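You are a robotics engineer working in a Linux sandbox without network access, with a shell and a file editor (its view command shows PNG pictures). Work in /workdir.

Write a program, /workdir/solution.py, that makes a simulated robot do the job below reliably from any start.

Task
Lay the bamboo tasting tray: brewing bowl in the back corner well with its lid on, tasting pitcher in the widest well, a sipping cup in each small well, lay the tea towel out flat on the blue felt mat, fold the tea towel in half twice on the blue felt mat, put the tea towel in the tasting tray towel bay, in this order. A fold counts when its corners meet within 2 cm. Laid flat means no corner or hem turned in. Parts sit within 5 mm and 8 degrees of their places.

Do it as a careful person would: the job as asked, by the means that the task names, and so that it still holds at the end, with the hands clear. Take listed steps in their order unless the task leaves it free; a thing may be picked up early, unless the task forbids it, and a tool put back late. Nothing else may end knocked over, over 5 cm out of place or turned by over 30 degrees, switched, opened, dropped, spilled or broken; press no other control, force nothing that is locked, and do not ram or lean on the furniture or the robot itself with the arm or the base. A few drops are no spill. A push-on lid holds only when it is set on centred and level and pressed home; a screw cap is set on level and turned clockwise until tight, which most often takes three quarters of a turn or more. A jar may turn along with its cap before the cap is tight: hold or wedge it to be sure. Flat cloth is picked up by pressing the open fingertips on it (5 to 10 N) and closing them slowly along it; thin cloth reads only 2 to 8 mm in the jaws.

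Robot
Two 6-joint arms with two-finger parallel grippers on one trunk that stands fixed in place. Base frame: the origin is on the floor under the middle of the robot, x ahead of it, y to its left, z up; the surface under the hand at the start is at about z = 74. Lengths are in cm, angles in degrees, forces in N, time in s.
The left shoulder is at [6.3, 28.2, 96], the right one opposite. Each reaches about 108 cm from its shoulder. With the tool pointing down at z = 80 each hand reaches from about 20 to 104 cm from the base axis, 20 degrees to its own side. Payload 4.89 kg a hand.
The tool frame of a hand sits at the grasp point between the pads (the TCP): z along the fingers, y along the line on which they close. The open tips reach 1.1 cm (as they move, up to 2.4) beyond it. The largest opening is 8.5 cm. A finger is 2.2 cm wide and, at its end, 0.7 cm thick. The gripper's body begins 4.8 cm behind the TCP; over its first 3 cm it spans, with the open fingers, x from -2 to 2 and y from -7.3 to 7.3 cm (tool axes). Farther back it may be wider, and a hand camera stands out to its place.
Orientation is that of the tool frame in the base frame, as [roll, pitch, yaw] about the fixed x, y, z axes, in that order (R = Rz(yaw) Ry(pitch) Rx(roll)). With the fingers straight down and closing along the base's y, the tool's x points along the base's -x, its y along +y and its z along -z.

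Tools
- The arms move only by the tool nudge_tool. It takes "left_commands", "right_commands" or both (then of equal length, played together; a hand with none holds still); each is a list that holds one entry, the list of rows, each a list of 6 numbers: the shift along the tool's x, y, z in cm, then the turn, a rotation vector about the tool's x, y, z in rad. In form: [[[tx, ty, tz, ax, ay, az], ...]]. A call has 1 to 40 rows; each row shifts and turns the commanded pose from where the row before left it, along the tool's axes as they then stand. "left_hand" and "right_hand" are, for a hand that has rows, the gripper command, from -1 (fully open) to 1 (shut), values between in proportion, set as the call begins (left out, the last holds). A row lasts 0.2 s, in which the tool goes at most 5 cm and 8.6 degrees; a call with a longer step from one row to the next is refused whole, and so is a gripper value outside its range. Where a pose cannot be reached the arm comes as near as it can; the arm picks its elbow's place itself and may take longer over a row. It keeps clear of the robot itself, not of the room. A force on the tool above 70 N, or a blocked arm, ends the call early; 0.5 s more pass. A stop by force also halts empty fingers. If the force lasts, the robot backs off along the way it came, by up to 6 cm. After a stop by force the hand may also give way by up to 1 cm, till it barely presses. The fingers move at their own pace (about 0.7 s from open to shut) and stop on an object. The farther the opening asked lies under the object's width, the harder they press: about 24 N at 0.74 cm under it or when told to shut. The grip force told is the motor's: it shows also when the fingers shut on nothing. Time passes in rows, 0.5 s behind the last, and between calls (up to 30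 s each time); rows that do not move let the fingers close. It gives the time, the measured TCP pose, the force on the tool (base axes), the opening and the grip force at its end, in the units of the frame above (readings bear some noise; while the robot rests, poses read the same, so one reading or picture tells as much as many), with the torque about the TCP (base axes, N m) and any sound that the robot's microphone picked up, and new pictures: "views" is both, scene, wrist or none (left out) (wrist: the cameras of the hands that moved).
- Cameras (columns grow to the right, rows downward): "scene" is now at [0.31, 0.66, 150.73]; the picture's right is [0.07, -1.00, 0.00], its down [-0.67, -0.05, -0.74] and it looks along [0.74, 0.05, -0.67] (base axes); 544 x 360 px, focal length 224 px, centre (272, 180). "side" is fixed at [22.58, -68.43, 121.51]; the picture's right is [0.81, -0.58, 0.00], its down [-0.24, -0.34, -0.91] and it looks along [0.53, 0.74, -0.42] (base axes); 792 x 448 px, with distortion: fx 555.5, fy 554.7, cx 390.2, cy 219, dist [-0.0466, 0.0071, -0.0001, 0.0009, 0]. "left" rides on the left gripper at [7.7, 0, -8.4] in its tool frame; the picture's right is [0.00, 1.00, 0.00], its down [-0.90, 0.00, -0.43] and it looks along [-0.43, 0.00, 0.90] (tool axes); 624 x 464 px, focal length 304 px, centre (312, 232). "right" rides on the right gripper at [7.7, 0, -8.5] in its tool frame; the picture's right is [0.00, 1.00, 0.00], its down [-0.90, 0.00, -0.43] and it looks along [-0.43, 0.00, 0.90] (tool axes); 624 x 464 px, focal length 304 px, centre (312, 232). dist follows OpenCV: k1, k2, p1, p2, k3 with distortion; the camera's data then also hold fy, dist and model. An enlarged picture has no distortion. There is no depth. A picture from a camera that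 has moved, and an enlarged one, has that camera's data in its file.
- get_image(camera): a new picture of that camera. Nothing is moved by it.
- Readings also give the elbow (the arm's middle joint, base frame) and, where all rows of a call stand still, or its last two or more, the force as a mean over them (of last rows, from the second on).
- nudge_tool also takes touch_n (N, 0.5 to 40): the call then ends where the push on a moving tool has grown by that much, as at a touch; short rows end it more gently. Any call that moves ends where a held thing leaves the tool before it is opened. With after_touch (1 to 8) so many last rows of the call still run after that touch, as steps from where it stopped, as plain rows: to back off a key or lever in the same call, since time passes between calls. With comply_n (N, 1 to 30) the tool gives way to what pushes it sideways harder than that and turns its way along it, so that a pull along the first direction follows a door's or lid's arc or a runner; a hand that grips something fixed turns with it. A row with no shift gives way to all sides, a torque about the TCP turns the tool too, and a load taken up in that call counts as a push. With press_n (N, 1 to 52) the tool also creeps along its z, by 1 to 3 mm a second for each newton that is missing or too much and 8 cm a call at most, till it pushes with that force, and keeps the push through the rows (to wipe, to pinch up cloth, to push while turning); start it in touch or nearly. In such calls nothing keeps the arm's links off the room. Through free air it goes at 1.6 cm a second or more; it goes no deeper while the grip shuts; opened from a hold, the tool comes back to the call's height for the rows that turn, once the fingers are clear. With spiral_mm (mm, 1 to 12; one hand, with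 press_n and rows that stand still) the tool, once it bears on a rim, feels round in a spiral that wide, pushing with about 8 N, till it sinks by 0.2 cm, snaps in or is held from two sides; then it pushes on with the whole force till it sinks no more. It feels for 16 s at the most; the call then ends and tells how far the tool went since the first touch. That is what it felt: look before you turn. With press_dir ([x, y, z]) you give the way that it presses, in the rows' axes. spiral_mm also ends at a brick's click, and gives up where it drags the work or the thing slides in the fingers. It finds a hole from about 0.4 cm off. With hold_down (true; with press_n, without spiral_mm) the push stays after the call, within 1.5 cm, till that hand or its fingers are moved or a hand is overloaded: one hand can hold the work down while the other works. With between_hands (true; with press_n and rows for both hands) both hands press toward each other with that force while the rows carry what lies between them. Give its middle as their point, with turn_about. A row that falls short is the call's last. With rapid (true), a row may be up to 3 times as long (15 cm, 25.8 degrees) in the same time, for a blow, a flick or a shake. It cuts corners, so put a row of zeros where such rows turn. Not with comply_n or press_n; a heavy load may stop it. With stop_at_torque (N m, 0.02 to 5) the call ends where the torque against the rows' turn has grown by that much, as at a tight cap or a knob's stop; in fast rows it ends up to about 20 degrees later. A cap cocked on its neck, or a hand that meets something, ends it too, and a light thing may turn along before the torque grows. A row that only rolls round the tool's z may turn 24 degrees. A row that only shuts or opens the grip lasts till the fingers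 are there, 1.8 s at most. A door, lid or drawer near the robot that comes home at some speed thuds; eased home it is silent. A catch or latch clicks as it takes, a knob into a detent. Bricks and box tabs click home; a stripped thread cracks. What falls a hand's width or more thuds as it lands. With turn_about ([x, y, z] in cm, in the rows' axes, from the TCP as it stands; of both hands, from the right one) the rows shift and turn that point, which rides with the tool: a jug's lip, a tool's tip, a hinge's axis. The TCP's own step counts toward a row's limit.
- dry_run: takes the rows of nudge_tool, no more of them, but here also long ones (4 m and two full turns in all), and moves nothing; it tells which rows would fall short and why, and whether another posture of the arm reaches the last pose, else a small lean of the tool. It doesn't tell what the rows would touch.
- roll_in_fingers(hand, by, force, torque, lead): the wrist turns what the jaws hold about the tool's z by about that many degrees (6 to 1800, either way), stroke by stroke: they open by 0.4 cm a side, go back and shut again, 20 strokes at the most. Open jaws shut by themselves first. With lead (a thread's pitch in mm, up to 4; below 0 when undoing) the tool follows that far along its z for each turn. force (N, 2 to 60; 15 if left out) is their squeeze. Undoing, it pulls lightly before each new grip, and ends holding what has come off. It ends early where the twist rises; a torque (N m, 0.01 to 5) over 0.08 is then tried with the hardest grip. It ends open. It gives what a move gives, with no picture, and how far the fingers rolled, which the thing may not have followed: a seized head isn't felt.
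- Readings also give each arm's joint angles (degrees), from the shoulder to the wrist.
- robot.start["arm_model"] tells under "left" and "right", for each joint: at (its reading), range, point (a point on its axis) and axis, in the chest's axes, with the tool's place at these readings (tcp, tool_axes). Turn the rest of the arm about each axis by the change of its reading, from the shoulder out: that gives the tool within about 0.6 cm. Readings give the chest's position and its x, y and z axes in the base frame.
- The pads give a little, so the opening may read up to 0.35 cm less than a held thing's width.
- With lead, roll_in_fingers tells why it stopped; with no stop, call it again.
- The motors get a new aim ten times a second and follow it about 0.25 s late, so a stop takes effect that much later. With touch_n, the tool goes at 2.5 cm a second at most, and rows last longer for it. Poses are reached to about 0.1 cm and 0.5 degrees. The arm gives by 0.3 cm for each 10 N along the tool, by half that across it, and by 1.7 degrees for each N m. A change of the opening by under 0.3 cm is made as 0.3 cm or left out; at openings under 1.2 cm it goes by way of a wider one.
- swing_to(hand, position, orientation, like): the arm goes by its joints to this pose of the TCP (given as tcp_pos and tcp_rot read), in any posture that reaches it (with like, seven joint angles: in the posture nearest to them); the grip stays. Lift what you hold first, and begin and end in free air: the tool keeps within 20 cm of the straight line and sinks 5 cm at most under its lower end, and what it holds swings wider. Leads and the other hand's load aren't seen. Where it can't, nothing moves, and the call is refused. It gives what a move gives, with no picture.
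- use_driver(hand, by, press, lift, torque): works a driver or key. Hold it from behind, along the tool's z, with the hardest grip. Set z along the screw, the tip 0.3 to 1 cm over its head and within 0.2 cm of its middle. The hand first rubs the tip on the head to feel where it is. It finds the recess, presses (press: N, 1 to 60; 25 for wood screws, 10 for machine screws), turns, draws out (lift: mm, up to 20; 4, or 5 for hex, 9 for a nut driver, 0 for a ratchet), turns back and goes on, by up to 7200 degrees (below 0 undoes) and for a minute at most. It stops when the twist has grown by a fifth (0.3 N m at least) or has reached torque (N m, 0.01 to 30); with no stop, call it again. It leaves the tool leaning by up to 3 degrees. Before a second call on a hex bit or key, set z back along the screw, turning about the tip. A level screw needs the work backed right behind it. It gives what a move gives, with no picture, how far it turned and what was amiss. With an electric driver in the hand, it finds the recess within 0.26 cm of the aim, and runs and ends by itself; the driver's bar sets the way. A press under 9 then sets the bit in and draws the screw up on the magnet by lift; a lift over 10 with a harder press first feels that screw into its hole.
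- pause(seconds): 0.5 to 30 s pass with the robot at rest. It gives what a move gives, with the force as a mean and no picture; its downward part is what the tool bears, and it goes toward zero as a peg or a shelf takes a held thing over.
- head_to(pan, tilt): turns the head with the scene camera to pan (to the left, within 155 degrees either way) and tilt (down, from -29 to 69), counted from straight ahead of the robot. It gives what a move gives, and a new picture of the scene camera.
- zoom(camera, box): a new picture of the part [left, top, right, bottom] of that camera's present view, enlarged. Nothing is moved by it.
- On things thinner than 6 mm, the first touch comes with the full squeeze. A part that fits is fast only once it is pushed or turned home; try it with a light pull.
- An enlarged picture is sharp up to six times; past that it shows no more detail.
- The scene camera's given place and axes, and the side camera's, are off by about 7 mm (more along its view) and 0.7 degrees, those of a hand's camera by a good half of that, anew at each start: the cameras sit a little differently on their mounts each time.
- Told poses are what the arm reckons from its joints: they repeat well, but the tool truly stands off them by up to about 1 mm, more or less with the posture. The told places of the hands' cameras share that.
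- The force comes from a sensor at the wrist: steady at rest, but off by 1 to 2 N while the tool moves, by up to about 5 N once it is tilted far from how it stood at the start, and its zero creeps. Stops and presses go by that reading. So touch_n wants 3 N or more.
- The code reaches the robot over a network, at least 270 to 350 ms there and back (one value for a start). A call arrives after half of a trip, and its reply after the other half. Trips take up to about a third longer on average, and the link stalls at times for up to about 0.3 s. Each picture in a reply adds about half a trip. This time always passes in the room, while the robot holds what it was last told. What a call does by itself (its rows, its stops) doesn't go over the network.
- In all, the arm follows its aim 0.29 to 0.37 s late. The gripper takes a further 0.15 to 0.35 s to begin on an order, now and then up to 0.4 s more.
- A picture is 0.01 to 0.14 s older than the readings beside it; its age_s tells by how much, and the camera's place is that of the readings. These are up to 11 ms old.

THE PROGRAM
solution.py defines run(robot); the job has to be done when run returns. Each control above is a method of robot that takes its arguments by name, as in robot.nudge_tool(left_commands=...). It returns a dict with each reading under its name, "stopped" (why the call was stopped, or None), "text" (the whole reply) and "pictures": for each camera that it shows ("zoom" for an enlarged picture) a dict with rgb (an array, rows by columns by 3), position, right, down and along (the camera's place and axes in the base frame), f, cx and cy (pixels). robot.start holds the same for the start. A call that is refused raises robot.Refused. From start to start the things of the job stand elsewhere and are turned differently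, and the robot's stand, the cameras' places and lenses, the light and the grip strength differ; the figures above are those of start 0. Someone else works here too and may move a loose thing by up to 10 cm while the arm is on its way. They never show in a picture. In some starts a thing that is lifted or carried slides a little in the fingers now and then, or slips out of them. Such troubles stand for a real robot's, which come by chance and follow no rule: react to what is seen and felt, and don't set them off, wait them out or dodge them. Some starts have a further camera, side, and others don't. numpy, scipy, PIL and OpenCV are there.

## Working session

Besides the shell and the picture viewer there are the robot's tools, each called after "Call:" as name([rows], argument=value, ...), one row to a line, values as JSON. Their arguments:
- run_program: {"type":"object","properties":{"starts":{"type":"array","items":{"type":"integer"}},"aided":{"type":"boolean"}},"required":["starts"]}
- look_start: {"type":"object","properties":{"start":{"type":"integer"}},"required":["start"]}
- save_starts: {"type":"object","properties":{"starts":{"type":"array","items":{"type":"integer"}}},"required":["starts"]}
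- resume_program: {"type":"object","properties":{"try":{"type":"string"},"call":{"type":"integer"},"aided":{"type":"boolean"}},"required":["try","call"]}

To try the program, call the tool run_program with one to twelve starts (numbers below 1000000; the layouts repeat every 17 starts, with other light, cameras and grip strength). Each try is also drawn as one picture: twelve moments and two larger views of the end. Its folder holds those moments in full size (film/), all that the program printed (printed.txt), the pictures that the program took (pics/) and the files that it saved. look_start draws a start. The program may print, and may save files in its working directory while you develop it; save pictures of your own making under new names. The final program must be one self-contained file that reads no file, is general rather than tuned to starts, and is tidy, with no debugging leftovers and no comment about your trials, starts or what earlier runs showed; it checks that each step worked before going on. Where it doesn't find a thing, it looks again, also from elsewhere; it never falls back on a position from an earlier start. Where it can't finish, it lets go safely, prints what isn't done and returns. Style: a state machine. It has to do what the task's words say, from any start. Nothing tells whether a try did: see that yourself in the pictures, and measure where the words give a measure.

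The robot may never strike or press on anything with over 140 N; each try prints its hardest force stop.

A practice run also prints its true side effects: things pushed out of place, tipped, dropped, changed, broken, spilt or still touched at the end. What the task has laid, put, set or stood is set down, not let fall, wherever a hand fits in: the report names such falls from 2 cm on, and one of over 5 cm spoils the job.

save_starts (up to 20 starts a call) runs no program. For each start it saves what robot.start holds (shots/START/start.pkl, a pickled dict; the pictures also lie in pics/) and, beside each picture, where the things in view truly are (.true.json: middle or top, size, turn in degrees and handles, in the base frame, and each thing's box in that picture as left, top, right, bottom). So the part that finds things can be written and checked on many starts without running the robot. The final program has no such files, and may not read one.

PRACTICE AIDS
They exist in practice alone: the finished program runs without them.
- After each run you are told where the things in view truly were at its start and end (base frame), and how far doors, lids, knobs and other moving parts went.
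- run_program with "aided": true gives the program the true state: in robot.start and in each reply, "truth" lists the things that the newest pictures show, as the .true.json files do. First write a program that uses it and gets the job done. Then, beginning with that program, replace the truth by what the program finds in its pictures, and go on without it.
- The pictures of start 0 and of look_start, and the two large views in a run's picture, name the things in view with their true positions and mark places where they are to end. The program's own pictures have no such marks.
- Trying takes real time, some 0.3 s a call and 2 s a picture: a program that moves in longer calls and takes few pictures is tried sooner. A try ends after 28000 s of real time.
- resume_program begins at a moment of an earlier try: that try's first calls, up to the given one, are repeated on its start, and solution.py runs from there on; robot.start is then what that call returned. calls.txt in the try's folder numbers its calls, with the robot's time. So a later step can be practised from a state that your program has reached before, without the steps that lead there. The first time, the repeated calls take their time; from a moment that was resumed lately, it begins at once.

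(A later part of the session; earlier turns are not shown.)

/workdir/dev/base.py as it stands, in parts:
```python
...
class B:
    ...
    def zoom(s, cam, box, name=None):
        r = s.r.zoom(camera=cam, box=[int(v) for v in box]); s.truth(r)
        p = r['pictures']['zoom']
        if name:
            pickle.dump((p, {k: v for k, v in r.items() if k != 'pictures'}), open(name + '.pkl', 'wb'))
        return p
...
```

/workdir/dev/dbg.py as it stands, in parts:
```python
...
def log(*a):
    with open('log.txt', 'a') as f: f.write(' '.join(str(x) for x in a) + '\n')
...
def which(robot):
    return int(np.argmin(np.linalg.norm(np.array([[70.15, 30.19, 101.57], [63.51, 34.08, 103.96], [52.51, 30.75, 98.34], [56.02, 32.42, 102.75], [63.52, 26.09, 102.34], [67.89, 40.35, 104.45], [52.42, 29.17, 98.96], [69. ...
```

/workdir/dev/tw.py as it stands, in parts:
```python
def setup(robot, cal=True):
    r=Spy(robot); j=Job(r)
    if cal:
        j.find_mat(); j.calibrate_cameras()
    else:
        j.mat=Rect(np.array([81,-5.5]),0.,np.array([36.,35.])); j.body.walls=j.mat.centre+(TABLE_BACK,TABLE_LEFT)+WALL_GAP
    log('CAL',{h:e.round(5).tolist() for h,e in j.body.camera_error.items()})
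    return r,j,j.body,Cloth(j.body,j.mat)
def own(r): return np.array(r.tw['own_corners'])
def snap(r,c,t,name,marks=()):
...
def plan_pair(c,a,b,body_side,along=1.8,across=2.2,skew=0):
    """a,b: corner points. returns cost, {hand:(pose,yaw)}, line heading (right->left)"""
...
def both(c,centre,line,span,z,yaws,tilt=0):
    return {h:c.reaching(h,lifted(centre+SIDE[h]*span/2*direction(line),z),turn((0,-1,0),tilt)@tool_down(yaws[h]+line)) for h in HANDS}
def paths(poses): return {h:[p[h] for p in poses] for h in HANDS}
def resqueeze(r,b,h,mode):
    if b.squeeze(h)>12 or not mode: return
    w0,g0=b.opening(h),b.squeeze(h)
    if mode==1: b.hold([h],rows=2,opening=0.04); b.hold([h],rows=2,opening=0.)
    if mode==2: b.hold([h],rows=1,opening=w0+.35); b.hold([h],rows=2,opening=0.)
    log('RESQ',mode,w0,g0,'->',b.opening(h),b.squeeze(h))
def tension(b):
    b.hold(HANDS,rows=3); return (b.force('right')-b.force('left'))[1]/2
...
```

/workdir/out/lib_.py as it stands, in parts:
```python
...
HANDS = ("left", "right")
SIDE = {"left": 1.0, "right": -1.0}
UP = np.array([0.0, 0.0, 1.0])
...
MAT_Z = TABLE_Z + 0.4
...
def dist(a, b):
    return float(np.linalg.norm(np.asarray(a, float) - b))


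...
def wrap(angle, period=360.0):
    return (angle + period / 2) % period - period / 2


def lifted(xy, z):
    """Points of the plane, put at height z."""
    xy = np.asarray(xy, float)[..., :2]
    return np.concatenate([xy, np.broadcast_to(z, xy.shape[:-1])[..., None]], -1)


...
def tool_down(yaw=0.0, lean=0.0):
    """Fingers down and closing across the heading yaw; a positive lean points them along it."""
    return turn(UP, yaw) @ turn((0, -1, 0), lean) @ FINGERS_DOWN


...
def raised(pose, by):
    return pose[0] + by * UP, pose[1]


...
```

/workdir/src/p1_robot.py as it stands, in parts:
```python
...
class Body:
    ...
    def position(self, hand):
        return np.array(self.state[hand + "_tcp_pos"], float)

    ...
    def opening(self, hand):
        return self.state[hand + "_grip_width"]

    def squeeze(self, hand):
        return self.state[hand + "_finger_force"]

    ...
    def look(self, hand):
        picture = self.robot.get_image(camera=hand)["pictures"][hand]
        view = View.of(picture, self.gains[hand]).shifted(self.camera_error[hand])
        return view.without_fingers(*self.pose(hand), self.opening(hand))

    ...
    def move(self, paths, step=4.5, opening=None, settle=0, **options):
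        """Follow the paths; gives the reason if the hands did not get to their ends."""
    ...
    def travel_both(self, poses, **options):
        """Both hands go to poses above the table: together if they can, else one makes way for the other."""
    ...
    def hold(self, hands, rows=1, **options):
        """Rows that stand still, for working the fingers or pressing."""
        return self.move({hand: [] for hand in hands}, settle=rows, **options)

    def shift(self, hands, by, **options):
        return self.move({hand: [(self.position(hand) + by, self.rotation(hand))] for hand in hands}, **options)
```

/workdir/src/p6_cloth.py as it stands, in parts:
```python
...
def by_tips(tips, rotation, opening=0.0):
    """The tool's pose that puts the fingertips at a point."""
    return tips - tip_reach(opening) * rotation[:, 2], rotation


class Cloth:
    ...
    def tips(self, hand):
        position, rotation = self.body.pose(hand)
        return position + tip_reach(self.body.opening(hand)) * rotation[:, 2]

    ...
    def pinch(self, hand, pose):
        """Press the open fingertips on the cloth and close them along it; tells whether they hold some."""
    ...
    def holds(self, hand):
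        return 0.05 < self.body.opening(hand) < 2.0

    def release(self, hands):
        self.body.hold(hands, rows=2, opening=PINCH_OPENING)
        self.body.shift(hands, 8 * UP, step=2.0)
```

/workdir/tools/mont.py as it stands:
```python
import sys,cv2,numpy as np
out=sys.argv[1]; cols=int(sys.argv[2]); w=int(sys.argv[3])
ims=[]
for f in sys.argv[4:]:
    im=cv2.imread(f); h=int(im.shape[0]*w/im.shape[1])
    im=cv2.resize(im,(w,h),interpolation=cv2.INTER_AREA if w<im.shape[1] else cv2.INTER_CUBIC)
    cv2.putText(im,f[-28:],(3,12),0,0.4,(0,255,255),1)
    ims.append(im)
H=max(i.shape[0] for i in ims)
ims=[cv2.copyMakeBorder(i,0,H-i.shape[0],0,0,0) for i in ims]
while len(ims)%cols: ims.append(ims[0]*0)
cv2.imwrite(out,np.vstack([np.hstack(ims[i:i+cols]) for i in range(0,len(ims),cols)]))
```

View /workdir/out/m.png

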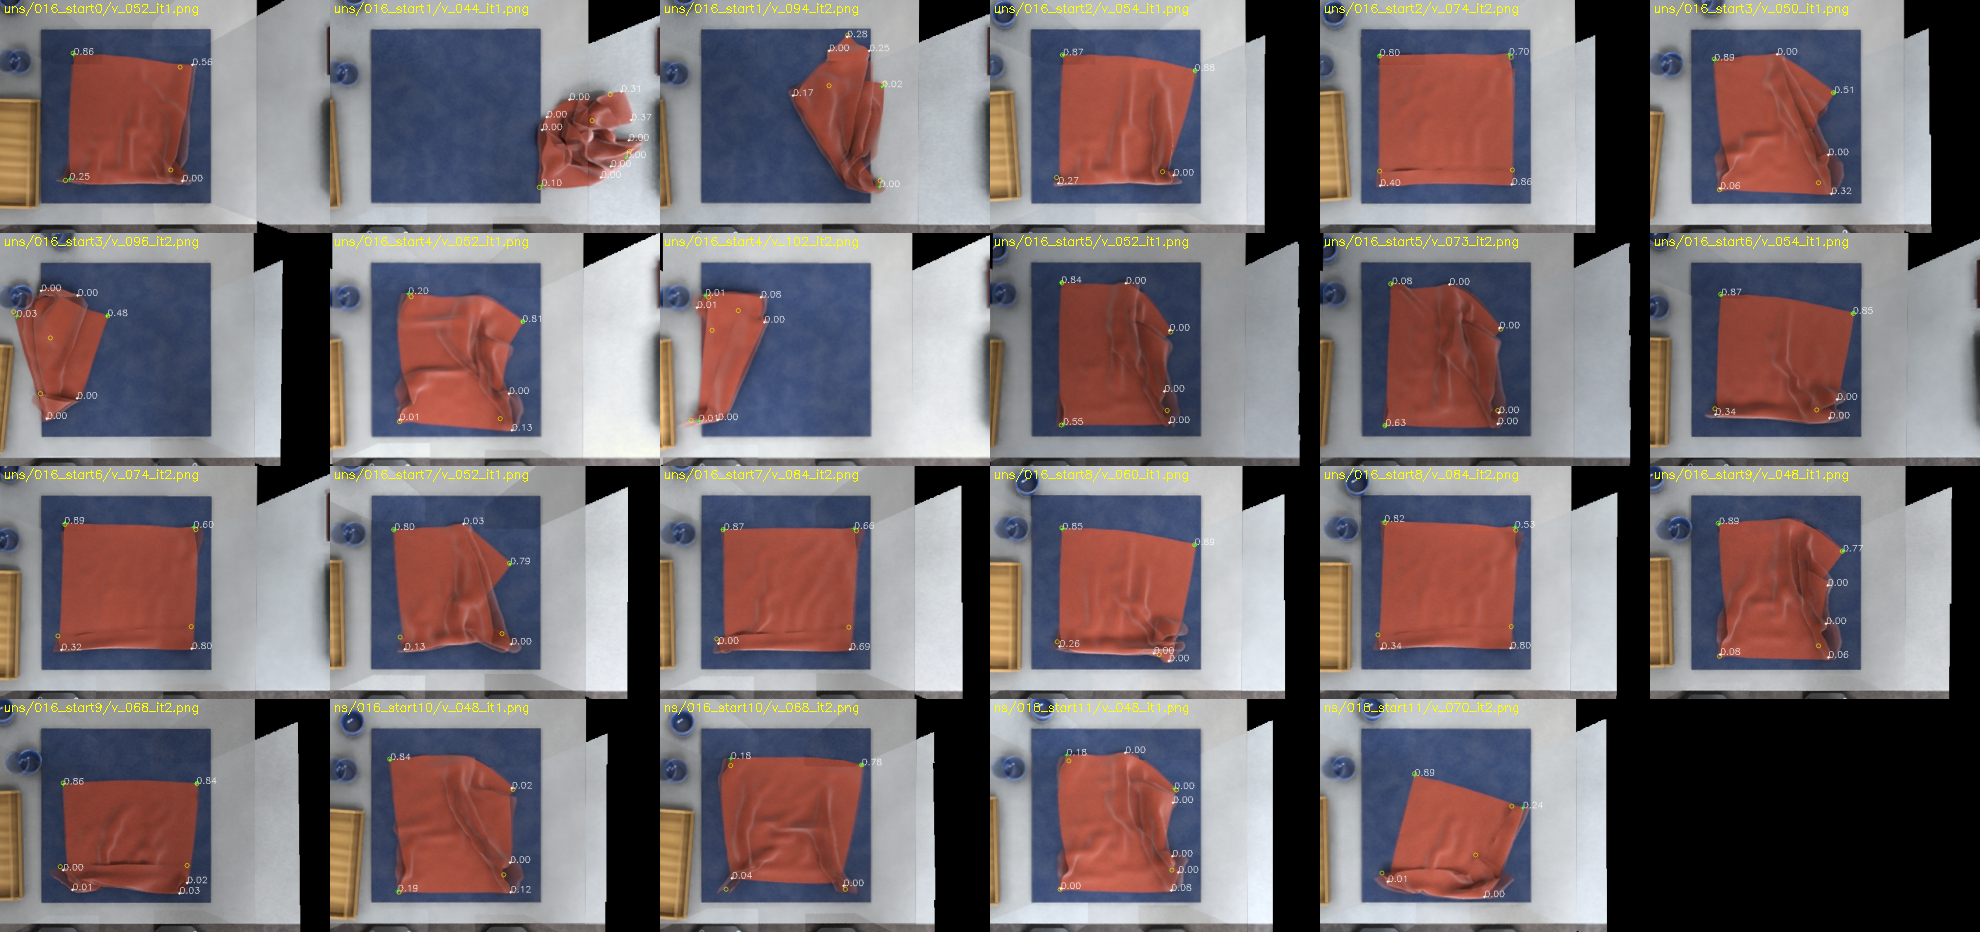

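```bash
cd /workdir && for s in 2 6 7 8 9; do grep -E "LOOK" runs/016_start$s/log.txt | cut -c1-260; done; sed -n '/it1/,$p' runs/016_start2/log.txt | cut -c1-220; python tools/mont.py out/m.png 3 640 runs/016_start2/v_074_it2.png runs/016_start2/s_068_hang.png runs/016_start2/s_048_hang.png runs/016_start8/v_084_it2.png $(ls runs/016_start8/s_*); ls runs/016_start2/film runs/016_start2/pics
```

```text
LOOK 26 it0 area 279 [ 75.26 -30.1 ] 23.7 [18.23 20.78] True own [[80.0, -33.5, 74.1], [85.5, -37.3, 74.1], [72.6, -39.1, 74.1], [66.9, -22.2, 74.7]] 0.37 78.1
LOOK 54 it1 area 641 [79.85 -7.48] -2.9 [26.89 27.13] True own [[93.7, 5.5, 74.5], [90.4, -21.8, 74.5], [69.5, -15.1, 75.0], [68.3, 6.7, 74.5]] 0.8 77.5
LOOK 74 it2 area 728 [80.27 -5.47] 0.5 [26.92 27.53] True own [[69.7, 8.2, 74.9], [69.9, -19.2, 74.7], [93.2, -19.0, 76.0], [93.4, 8.2, 75.2]] 0.9 76.0
LOOK 26 it0 area 282 [ 75.34 -30.2 ] 23.4 [18.32 20.83] True own [[80.0, -33.5, 74.1], [85.5, -37.3, 74.1], [72.6, -39.1, 74.1], [66.9, -22.2, 74.7]] 0.37 78.1
LOOK 54 it1 area 629 [79.11 -6.86] -4.1 [25.13 27.4 ] True own [[92.4, 5.9, 74.5], [88.4, -21.4, 74.5], [68.5, -13.8, 75.8], [68.8, 7.2, 74.5]] 0.78 78.2
LOOK 74 it2 area 695 [79.68 -5.8 ] -2.0 [26.26 28.03] True own [[69.9, 8.6, 74.6], [71.9, -18.9, 74.7], [91.9, -19.9, 75.9], [93.0, 7.2, 75.3]] 0.86 76.1
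LOOK 26 it0 area 279 [ 75.22 -30.27] 23.6 [18.23 20.66] True own [[80.0, -33.5, 74.1], [85.5, -37.3, 74.1], [72.6, -39.1, 74.1], [66.9, -22.2, 74.7]] 0.37 78.1
LOOK 52 it1 area 483 [79.76 -5.06] 2.6 [25.98 23.25] True own [[91.8, 7.2, 74.5], [84.8, -16.7, 74.5], [70.3, -15.1, 74.8], [69.6, 5.9, 74.5]] 0.61 77.8
LOOK 84 it2 area 670 [79.52 -5.84] -0.4 [25.35 28.41] True own [[69.3, 8.7, 74.5], [71.7, -18.6, 74.7], [91.6, -20.1, 76.0], [91.8, 7.4, 74.9]] 0.84 76.3
LOOK 26 it0 area 281 [ 75.29 -30.16] 23.7 [18.3  20.96] True own [[80.0, -33.5, 74.1], [85.5, -37.3, 74.1], [72.6, -39.1, 74.1], [66.9, -22.2, 74.7]] 0.37 78.1
LOOK 60 it1 area 636 [78.69 -6.66] -7.1 [25.6  27.39] True own [[92.2, 5.7, 74.5], [88.7, -21.7, 74.5], [66.1, -14.4, 74.7], [68.7, 6.6, 74.5]] 0.79 77.8
LOOK 84 it2 area 690 [79.86 -5.81] -2.5 [26.43 27.55] True own [[70.1, 8.5, 74.6], [71.8, -18.9, 74.7], [91.7, -19.9, 76.0], [93.3, 7.1, 75.5]] 0.84 76.0
LOOK 26 it0 area 283 [ 75.28 -30.11] 24.0 [18.32 20.88] True own [[80.0, -33.5, 74.1], [85.5, -37.3, 74.1], [72.6, -39.1, 74.1], [66.9, -22.2, 74.7]] 0.37 78.1
LOOK 48 it1 area 606 [79.72 -6.13] -1.1 [28.77 25.34] True own [[93.2, 6.4, 74.5], [87.4, -19.2, 74.5], [67.9, -14.2, 74.5], [65.7, 6.2, 74.8]] 0.76 78.2
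LOOK 68 it2 area 582 [76.72 -6.04] -1.8 [22.99 27.46] True own [[70.4, 8.1, 76.6], [70.6, -18.1, 74.7], [87.5, -20.1, 74.5], [87.7, 7.5, 74.5]] 0.72 77.3
LOOK 54 it1 area 641 [79.85 -7.48] -2.9 [26.89 27.13] True own [[93.7, 5.5, 74.5], [90.4, -21.8, 74.5], [69.5, -15.1, 75.0], [68.3, 6.7, 74.5]] 0.8 77.5
PLAN 13.989116817619252 83.36961463266347 {'left': (array([90.96,  4.34, 76.84]), 263), 'right': (array([ 88.17, -19.65,  76.66]), 83)}
  [55 t=110.9 398s n=6 ] l [90.91, 4.21, 82.85] F[-0.5, 0.2, 0.3] w=3.63 g=0.0 r [88.19, -19.59, 82.69] F[0.1, 1.2, -0.7] w=3.55 g=0.1 
  [56 t=114.3 403s n=12 {'touch_n': 4}] l [90.95, 4.45, 77.23] F[-0.3, 0.6, -0.2] w=3.63 g=0.1 
  [57 t=115.8 408s n=3 {'press_n': 7.0}] l [90.98, 4.44, 76.95] F[-1.7, 1.1, 8.1] w=3.67 g=1.2 
  [58 t=122.1 439s n=2 {'press_n': 7.0}] l [90.96, 4.42, 77.05] F[-2.2, 0.9, 6.9] w=0.23 g=16.3 
      tw [[92.1, 5.8, 74.4], [90.5, -21.7, 74.5], [69.5, -15.1, 75.0], [68.8, 6.9, 74.5]] 77.5 0.78
  [59 t=123.4 446s n=2 ] l [90.93, 4.42, 77.35] F[-0.3, 0.9, -0.2] w=0.23 g=16.4 
      tw [[92.3, 5.7, 74.5], [90.5, -21.7, 74.5], [69.5, -15.1, 75.0], [68.8, 6.9, 74.5]] 77.5 0.78
PINCH left 0.23 16.4
  [60 t=126.6 461s n=11 {'touch_n': 4}] r [88.16, -19.68, 77.16] F[1.2, 0.2, 1.0] w=3.55 g=0.0 
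  [61 t=128.2 468s n=3 {'press_n': 7.0}] r [88.2, -19.71, 76.87] F[-1.1, -0.2, 7.5] w=3.59 g=0.9 
  [62 t=134.3 501s n=2 {'press_n': 7.0}] r [88.26, -19.68, 76.97] F[-1.0, -0.1, 6.7] w=0.27 g=13.4 
      tw [[92.3, 5.7, 74.5], [89.4, -21.6, 74.5], [69.5, -15.2, 75.3], [68.8, 6.9, 74.5]] 77.1 0.79
  [63 t=135.7 509s n=2 ] r [88.22, -19.66, 77.43] F[-0.8, 0.7, 0.1] w=0.27 g=13.2 
PINCH right 0.27 13.2
free True
  [64 t=139.8 532s n=15 ] l [77.93, 6.1, 107.83] F[-0.2, -0.3, -0.3] w=0.23 g=15.7 r [77.9, -16.98, 107.67] F[1.2, 1.2, 0.7] w=0.27 g=13.2 
      tw [[78.8, 8.2, 104.6], [77.9, -18.7, 103.7], [78.2, -16.9, 80.9], [76.0, 8.2, 80.5]] 106.9 0.14
  [65 t=141.4 539s n=3 ] l [77.93, 6.1, 107.8] F[-0.1, -0.3, -0.2] w=0.23 g=16.5 r [77.9, -16.99, 107.67] F[1.0, 1.0, 0.1] w=0.27 g=13.3 
      tw [[78.8, 8.2, 104.5], [78.0, -18.7, 103.7], [81.2, -16.6, 81.3], [79.8, 8.1, 80.5]] 106.8 0.12
  [66 t=143.0 546s n=3 ] l [78.0, 6.85, 107.76] F[0.0, -1.2, -0.2] w=0.23 g=16.2 r [78.05, -17.86, 107.8] F[0.3, 2.0, -0.9] w=0.27 g=13.3 
      tw [[79.3, 8.4, 104.7], [78.3, -19.4, 103.8], [80.4, -16.9, 81.3], [78.8, 7.8, 80.4]] 106.8 0.08
  [67 t=144.6 553s n=3 ] l [78.01, 6.85, 107.77] F[-0.3, -1.3, 0.0] w=0.23 g=16.2 r [78.06, -17.86, 107.79] F[0.4, 2.2, -0.8] w=0.27 g=13.0 
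      tw [[79.3, 8.4, 104.7], [78.3, -19.4, 103.8], [80.5, -16.9, 81.3], [78.7, 7.9, 80.4]] 106.8 0.08
TENSION 24.7 1.19
HANG 24.180984382405644 [[79.3, 8.4, 104.7], [78.3, -19.4, 103.8], [80.5, -16.9, 81.3], [78.7, 7.9, 80.4]] [ 78.01   6.85 105.39] [ 78.05 -17.86 105.41] 0.23 16.2 0.27 13.0
  [68 zoom]
      tw [[79.3, 8.4, 104.7], [78.3, -19.4, 103.8], [80.7, -16.9, 81.3], [78.9, 7.9, 80.4]] 106.8 0.08
free True
  [69 t=152.0 594s n=30 ] l [68.33, 6.63, 77.83] F[-0.3, 0.1, 0.4] w=0.23 g=16.4 r [68.47, -17.52, 77.73] F[0.5, 1.0, 0.0] w=0.23 g=13.3 
      tw [[69.7, 8.2, 74.9], [69.9, -19.2, 74.6], [93.2, -19.1, 75.9], [93.4, 8.2, 75.2]] 76.9 0.87
  [70 t=154.0 602s n=2 ] l [68.33, 6.62, 77.82] F[-0.4, 0.1, 0.5] w=3.63 g=0.1 r [68.47, -17.52, 77.73] F[0.5, 0.9, 0.0] w=3.63 g=0.0 
      tw [[69.7, 8.2, 74.9], [69.9, -19.2, 74.7], [93.2, -19.0, 76.0], [93.4, 8.2, 75.2]] 76.0 0.9
  [71 t=155.9 604s n=5 ] l [68.32, 6.63, 85.79] F[-0.3, -0.1, -0.2] w=3.63 g=0.0 r [68.44, -17.5, 85.74] F[0.2, 1.0, -0.4] w=3.67 g=0.0 
  [72 t=158.1 606s n=6 ] l [77.05, 5.57, 103.41] F[-0.6, 0.2, -0.2] w=8.46 g=0.2 r [77.12, -16.45, 103.37] F[0.1, 0.4, -0.3] w=8.46 g=0.2 
  [73 pic left]
  [74 pic right]
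LOOK 74 it2 area 728 [80.27 -5.47] 0.5 [26.92 27.53] True own [[69.7, 8.2, 74.9], [69.9, -19.2, 74.7], [93.2, -19.0, 76.0], [93.4, 8.2, 75.2]] 0.9 76.0
runs/016_start2/film:
00_0s.png
01_7s.png
02_20s.png
03_33s.png
04_46s.png
05_60s.png
06_79s.png
07_91s.png
08_107s.png
09_122s.png
10_143s.png
11_159s.png

runs/016_start2/pics:
000_left.json
000_left.png
000_right.json
000_right.png
000_scene.json
000_scene.png
000_side.json
000_side.png
001_scene.json
001_scene.png
004_right.json
004_right.png
007_right.json
007_right.png
010_right.json
010_right.png
012_right.json
012_right.png
015_right.json
015_right.png
019_left.json
019_left.png
021_left.json
021_left.png
024_left.json
024_left.png
027_left.json
027_left.png
029_left.json
029_left.png
032_left.json
032_left.png
033_right.json
033_right.png
062_zoom.json
062_zoom.png
069_left.json
069_left.png
070_right.json
070_right.png
088_zoom.json
088_zoom.png
094_left.json
094_left.png
095_right.json
095_right.png
```

View /workdir/out/m.png

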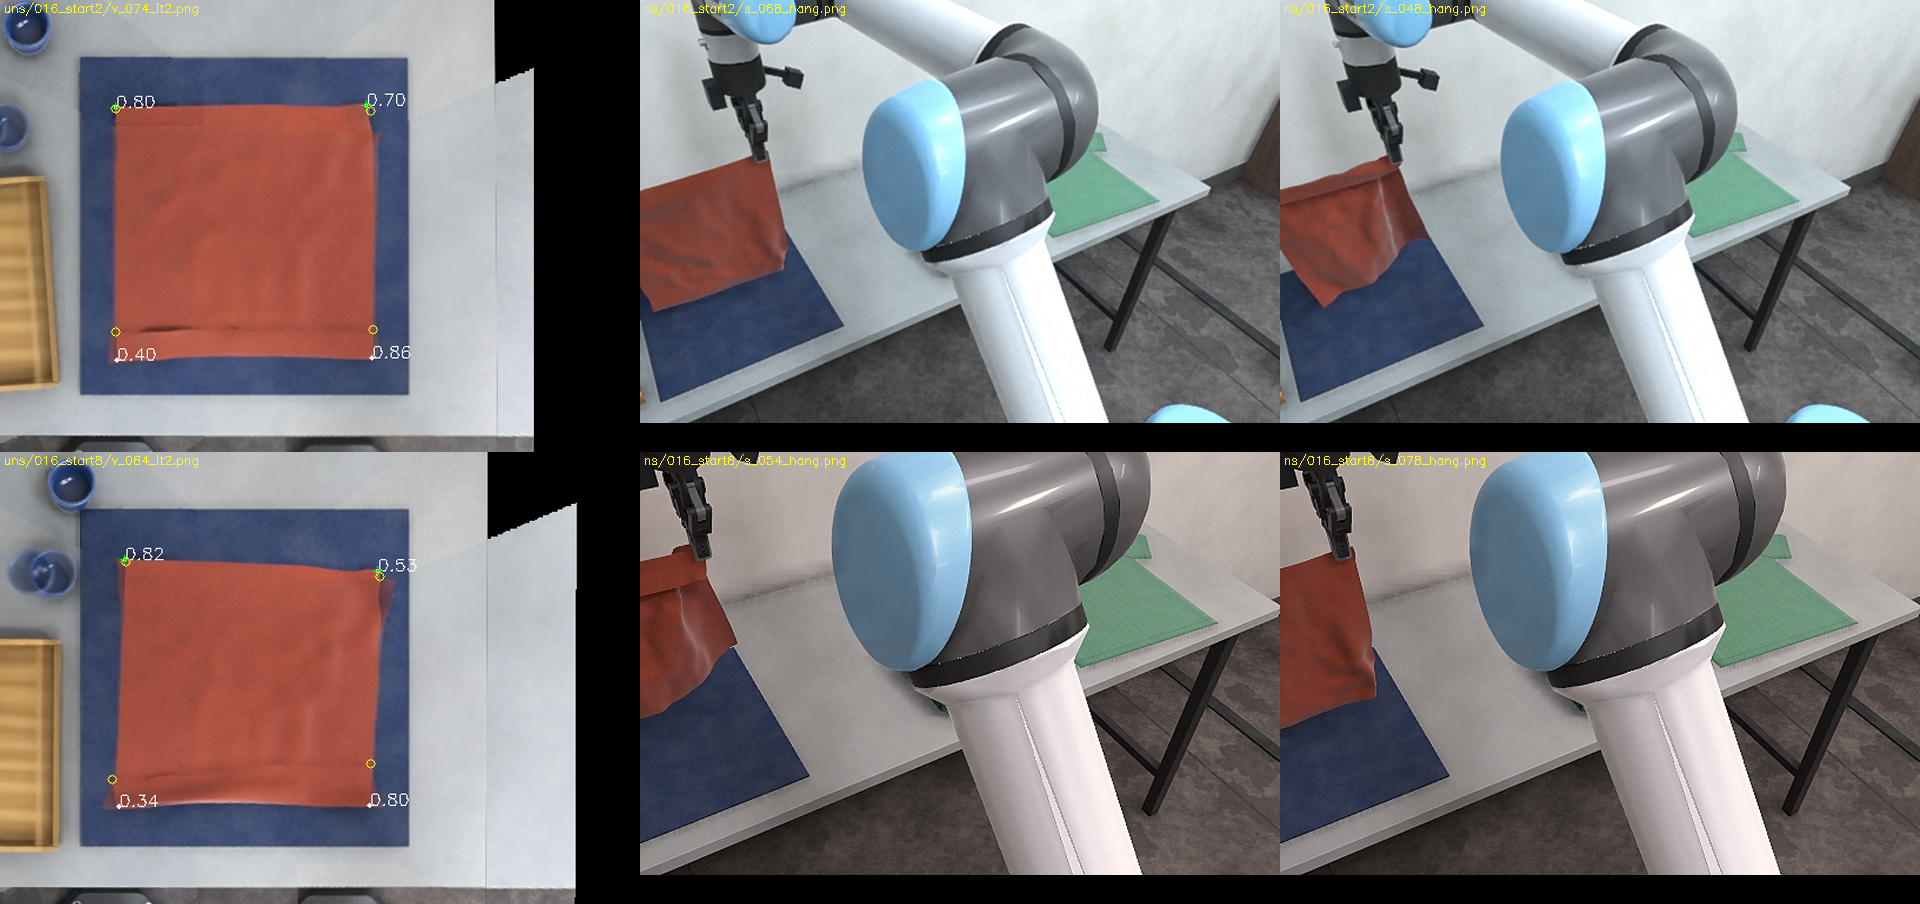

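```bash
cd /workdir
cat tools/exp.sh; grep -n "def raised" -A3 src/*.py
cat > dev/e10.py <<'E'
def jaw(r,b,h,name):
    p=r.zoom(camera=h,box=[212,250,412,400])['pictures']['zoom']
    cv2.imwrite('j_%03d_%s_%s.png'%(r.n,name,h[0]),p['rgb'][...,::-1])
def grab(r,c,plan,pics=''):
    b=c.body
    b.travel_both({h:raised(p,4) for h,(p,y) in plan.items()},opening=PINCH_OPENING)
    for h,(p,y) in plan.items():
        c.pinch(h,p); log('PINCH',h,b.opening(h),b.squeeze(h)); resqueeze(r,b,h,2)
        if pics: jaw(r,b,h,pics+'pinch')
    return all(c.holds(h) for h in HANDS)
def hang(r,c,plan,line,pics=''):
    b=c.body
    L,R=c.tips('left')[:2],c.tips('right')[:2]; d=dist(L,R); yaws={h:y-line for h,(p,y) in plan.items()}
    mid=(L+R)/2; hang=c.mat.centre+(-3,0); Z=MAT_Z+31; rot=wrap(90-line)
    way=[both(c,mid,line,d-.5,MAT_Z+7,yaws)]+[both(c,mid+s*(hang-mid),line+s*rot,d-.5,MAT_Z+7+s*24,yaws) for s in (.25,.5,.75,1)]
    why=b.move(paths(way),step=2.5)
    if why: log('LOST',why[:60]); b.shift(HANDS,(MAT_Z+8-b.position('left')[2])*UP); c.release(HANDS); return None,None
    d-=.5; t0=tension(b)
    for k in range(8):
        step=1.
        b.move(paths([both(c,hang,90,d+step,Z,yaws)]),step=.4); d+=step
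        t=tension(b)-t0; log('TENSION',round(d,1),round(t,2))
        if t>.9: d-=t/2.2; break
    r.get_image(camera='scene')
    log('HANG',d,own(r).tolist(),r.tw['top_z'],c.tips('left'),c.tips('right'),b.opening('left'),b.squeeze('left'),b.opening('right'),b.squeeze('right'))
    if pics:
        for h in HANDS: jaw(r,b,h,pics+'hang')
    return d,yaws
def lay(r,c,d,yaws,R,near,pics=''):
    b=c.body; m=c.mat.centre
    def P(*xz): return paths([both(c,m+(x,0),90,d,MAT_Z+z,yaws) for x,z in xz])
    if R=='plain': b.move(P((15,30),(13,25.5),(near+4,5),(near,1.0)),step=2.2,settle=1)
    else: b.move(P((15,30),(13,25.5),(near+4,6),(near-(0 if R=='drop' else 1.5),3.2)),step=2.2,settle=1)
    if R in('back','press','pressgo'): b.move(P((near-1.5,1.8),(near+.5,.5)),step=.6,settle=1)
    if pics:
        for h in HANDS: jaw(r,b,h,pics+'down')
    if R=='press':
        b.hold(HANDS,rows=3,press_n=3); b.hold(HANDS,rows=6,opening=4.5,press_n=3)
    elif R=='pressgo':
        b.hold(HANDS,rows=3,press_n=3); b.shift(HANDS,np.array([-2.,0,0]),step=.35,opening=4.5,press_n=3)
    else: b.hold(HANDS,rows=2,opening=4.5)
    b.shift(HANDS,5*UP,step=2.)
    if pics:
        for h in HANDS: jaw(r,b,h,pics+'rel')
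def run(robot):
    global PINCH_OPENING
    v=which(robot); r,j,b,c=setup(robot,False)
    R=['back','press','drop','pressgo'][v%4]; op,ac=[(3.6,2.1),(3.6,1.5),(2.6,1.7),(2.6,1.0),(3.6,.8),(2.0,1.4)][v//2]
    log('VARIANT',R,op,ac)
    PINCH_OPENING=3.6
    cost,plan,line=plan_pair(c,np.array([66.9,-22.2]),np.array([73.8,-42.5]),np.array([77.4,-31.9]),1.8,2.5)
    if not grab(r,c,plan): return
    d,yaws=hang(r,c,plan,line)
    if not d: return
    lay(r,c,d,yaws,R,-15,'1')
    t=c.look(c.mat.centre); snap(r,c,t,'it1')
    O=own(r); PINCH_OPENING=op
    cost,plan,line=plan_pair(c,O[0,:2],O[1,:2],t.centre,1.5,ac)
    log('PLAN',cost,line)
    if plan is None or not grab(r,c,plan,'2'): log('FAILPINCH'); return
    d,yaws=hang(r,c,plan,line,'2')
    if not d: return
    lay(r,c,d,yaws,['plain','drop'][v%2],-13,'2')
    t=c.look(c.mat.centre); snap(r,c,t,'it2')
    # wipe the near hem outward
    O=own(r); ne=O[np.argsort(O[:,0])[:2]]; ne=ne[np.argsort(-ne[:,1])]; x0=t.box.centre[0]-t.box.size[0]/2
    mode=v%3; log('WIPE',mode,x0)
    pts={h:np.array([[p[0]-.8,p[0]+1.5,p[0]+1.5][mode],p[1]-SIDE[h]*3]) for h,p in zip(HANDS,ne)}
    b.travel_both({h:by_tips(lifted(p,MAT_Z+3),tool_down(-90*SIDE[h])) for h,p in pts.items()},opening=0.)
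    b.move({h:[by_tips(lifted(p,MAT_Z+.3),tool_down(-90*SIDE[h]))] for h,p in pts.items()},step=.8,settle=1)
    if mode<2:
        b.hold(HANDS,rows=3,press_n=2.5); b.shift(HANDS,np.array([-6.,0,0]),step=.6,press_n=2.5)
    else: b.shift(HANDS,np.array([-8.,0,0]),step=.6)
    b.shift(HANDS,5*UP,step=2.)
    t=c.look(c.mat.centre); snap(r,c,t,'it3')
E
tools/exp.sh dev/tw.py dev/e10.py && python -c "import solution"
```

```text
#!/bin/bash
# exp.sh file... : all src, plus helpers and the experiment
cd /workdir; cat src/p*.py dev/dbg.py "$@" > solution.py; python3 -m py_compile solution.py && date
src/p4_serve.py:25:def raised(pose, by):
src/p4_serve.py-26-    return pose[0] + by * UP, pose[1]
src/p4_serve.py-27-
src/p4_serve.py-28-
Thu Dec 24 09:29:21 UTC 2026
```

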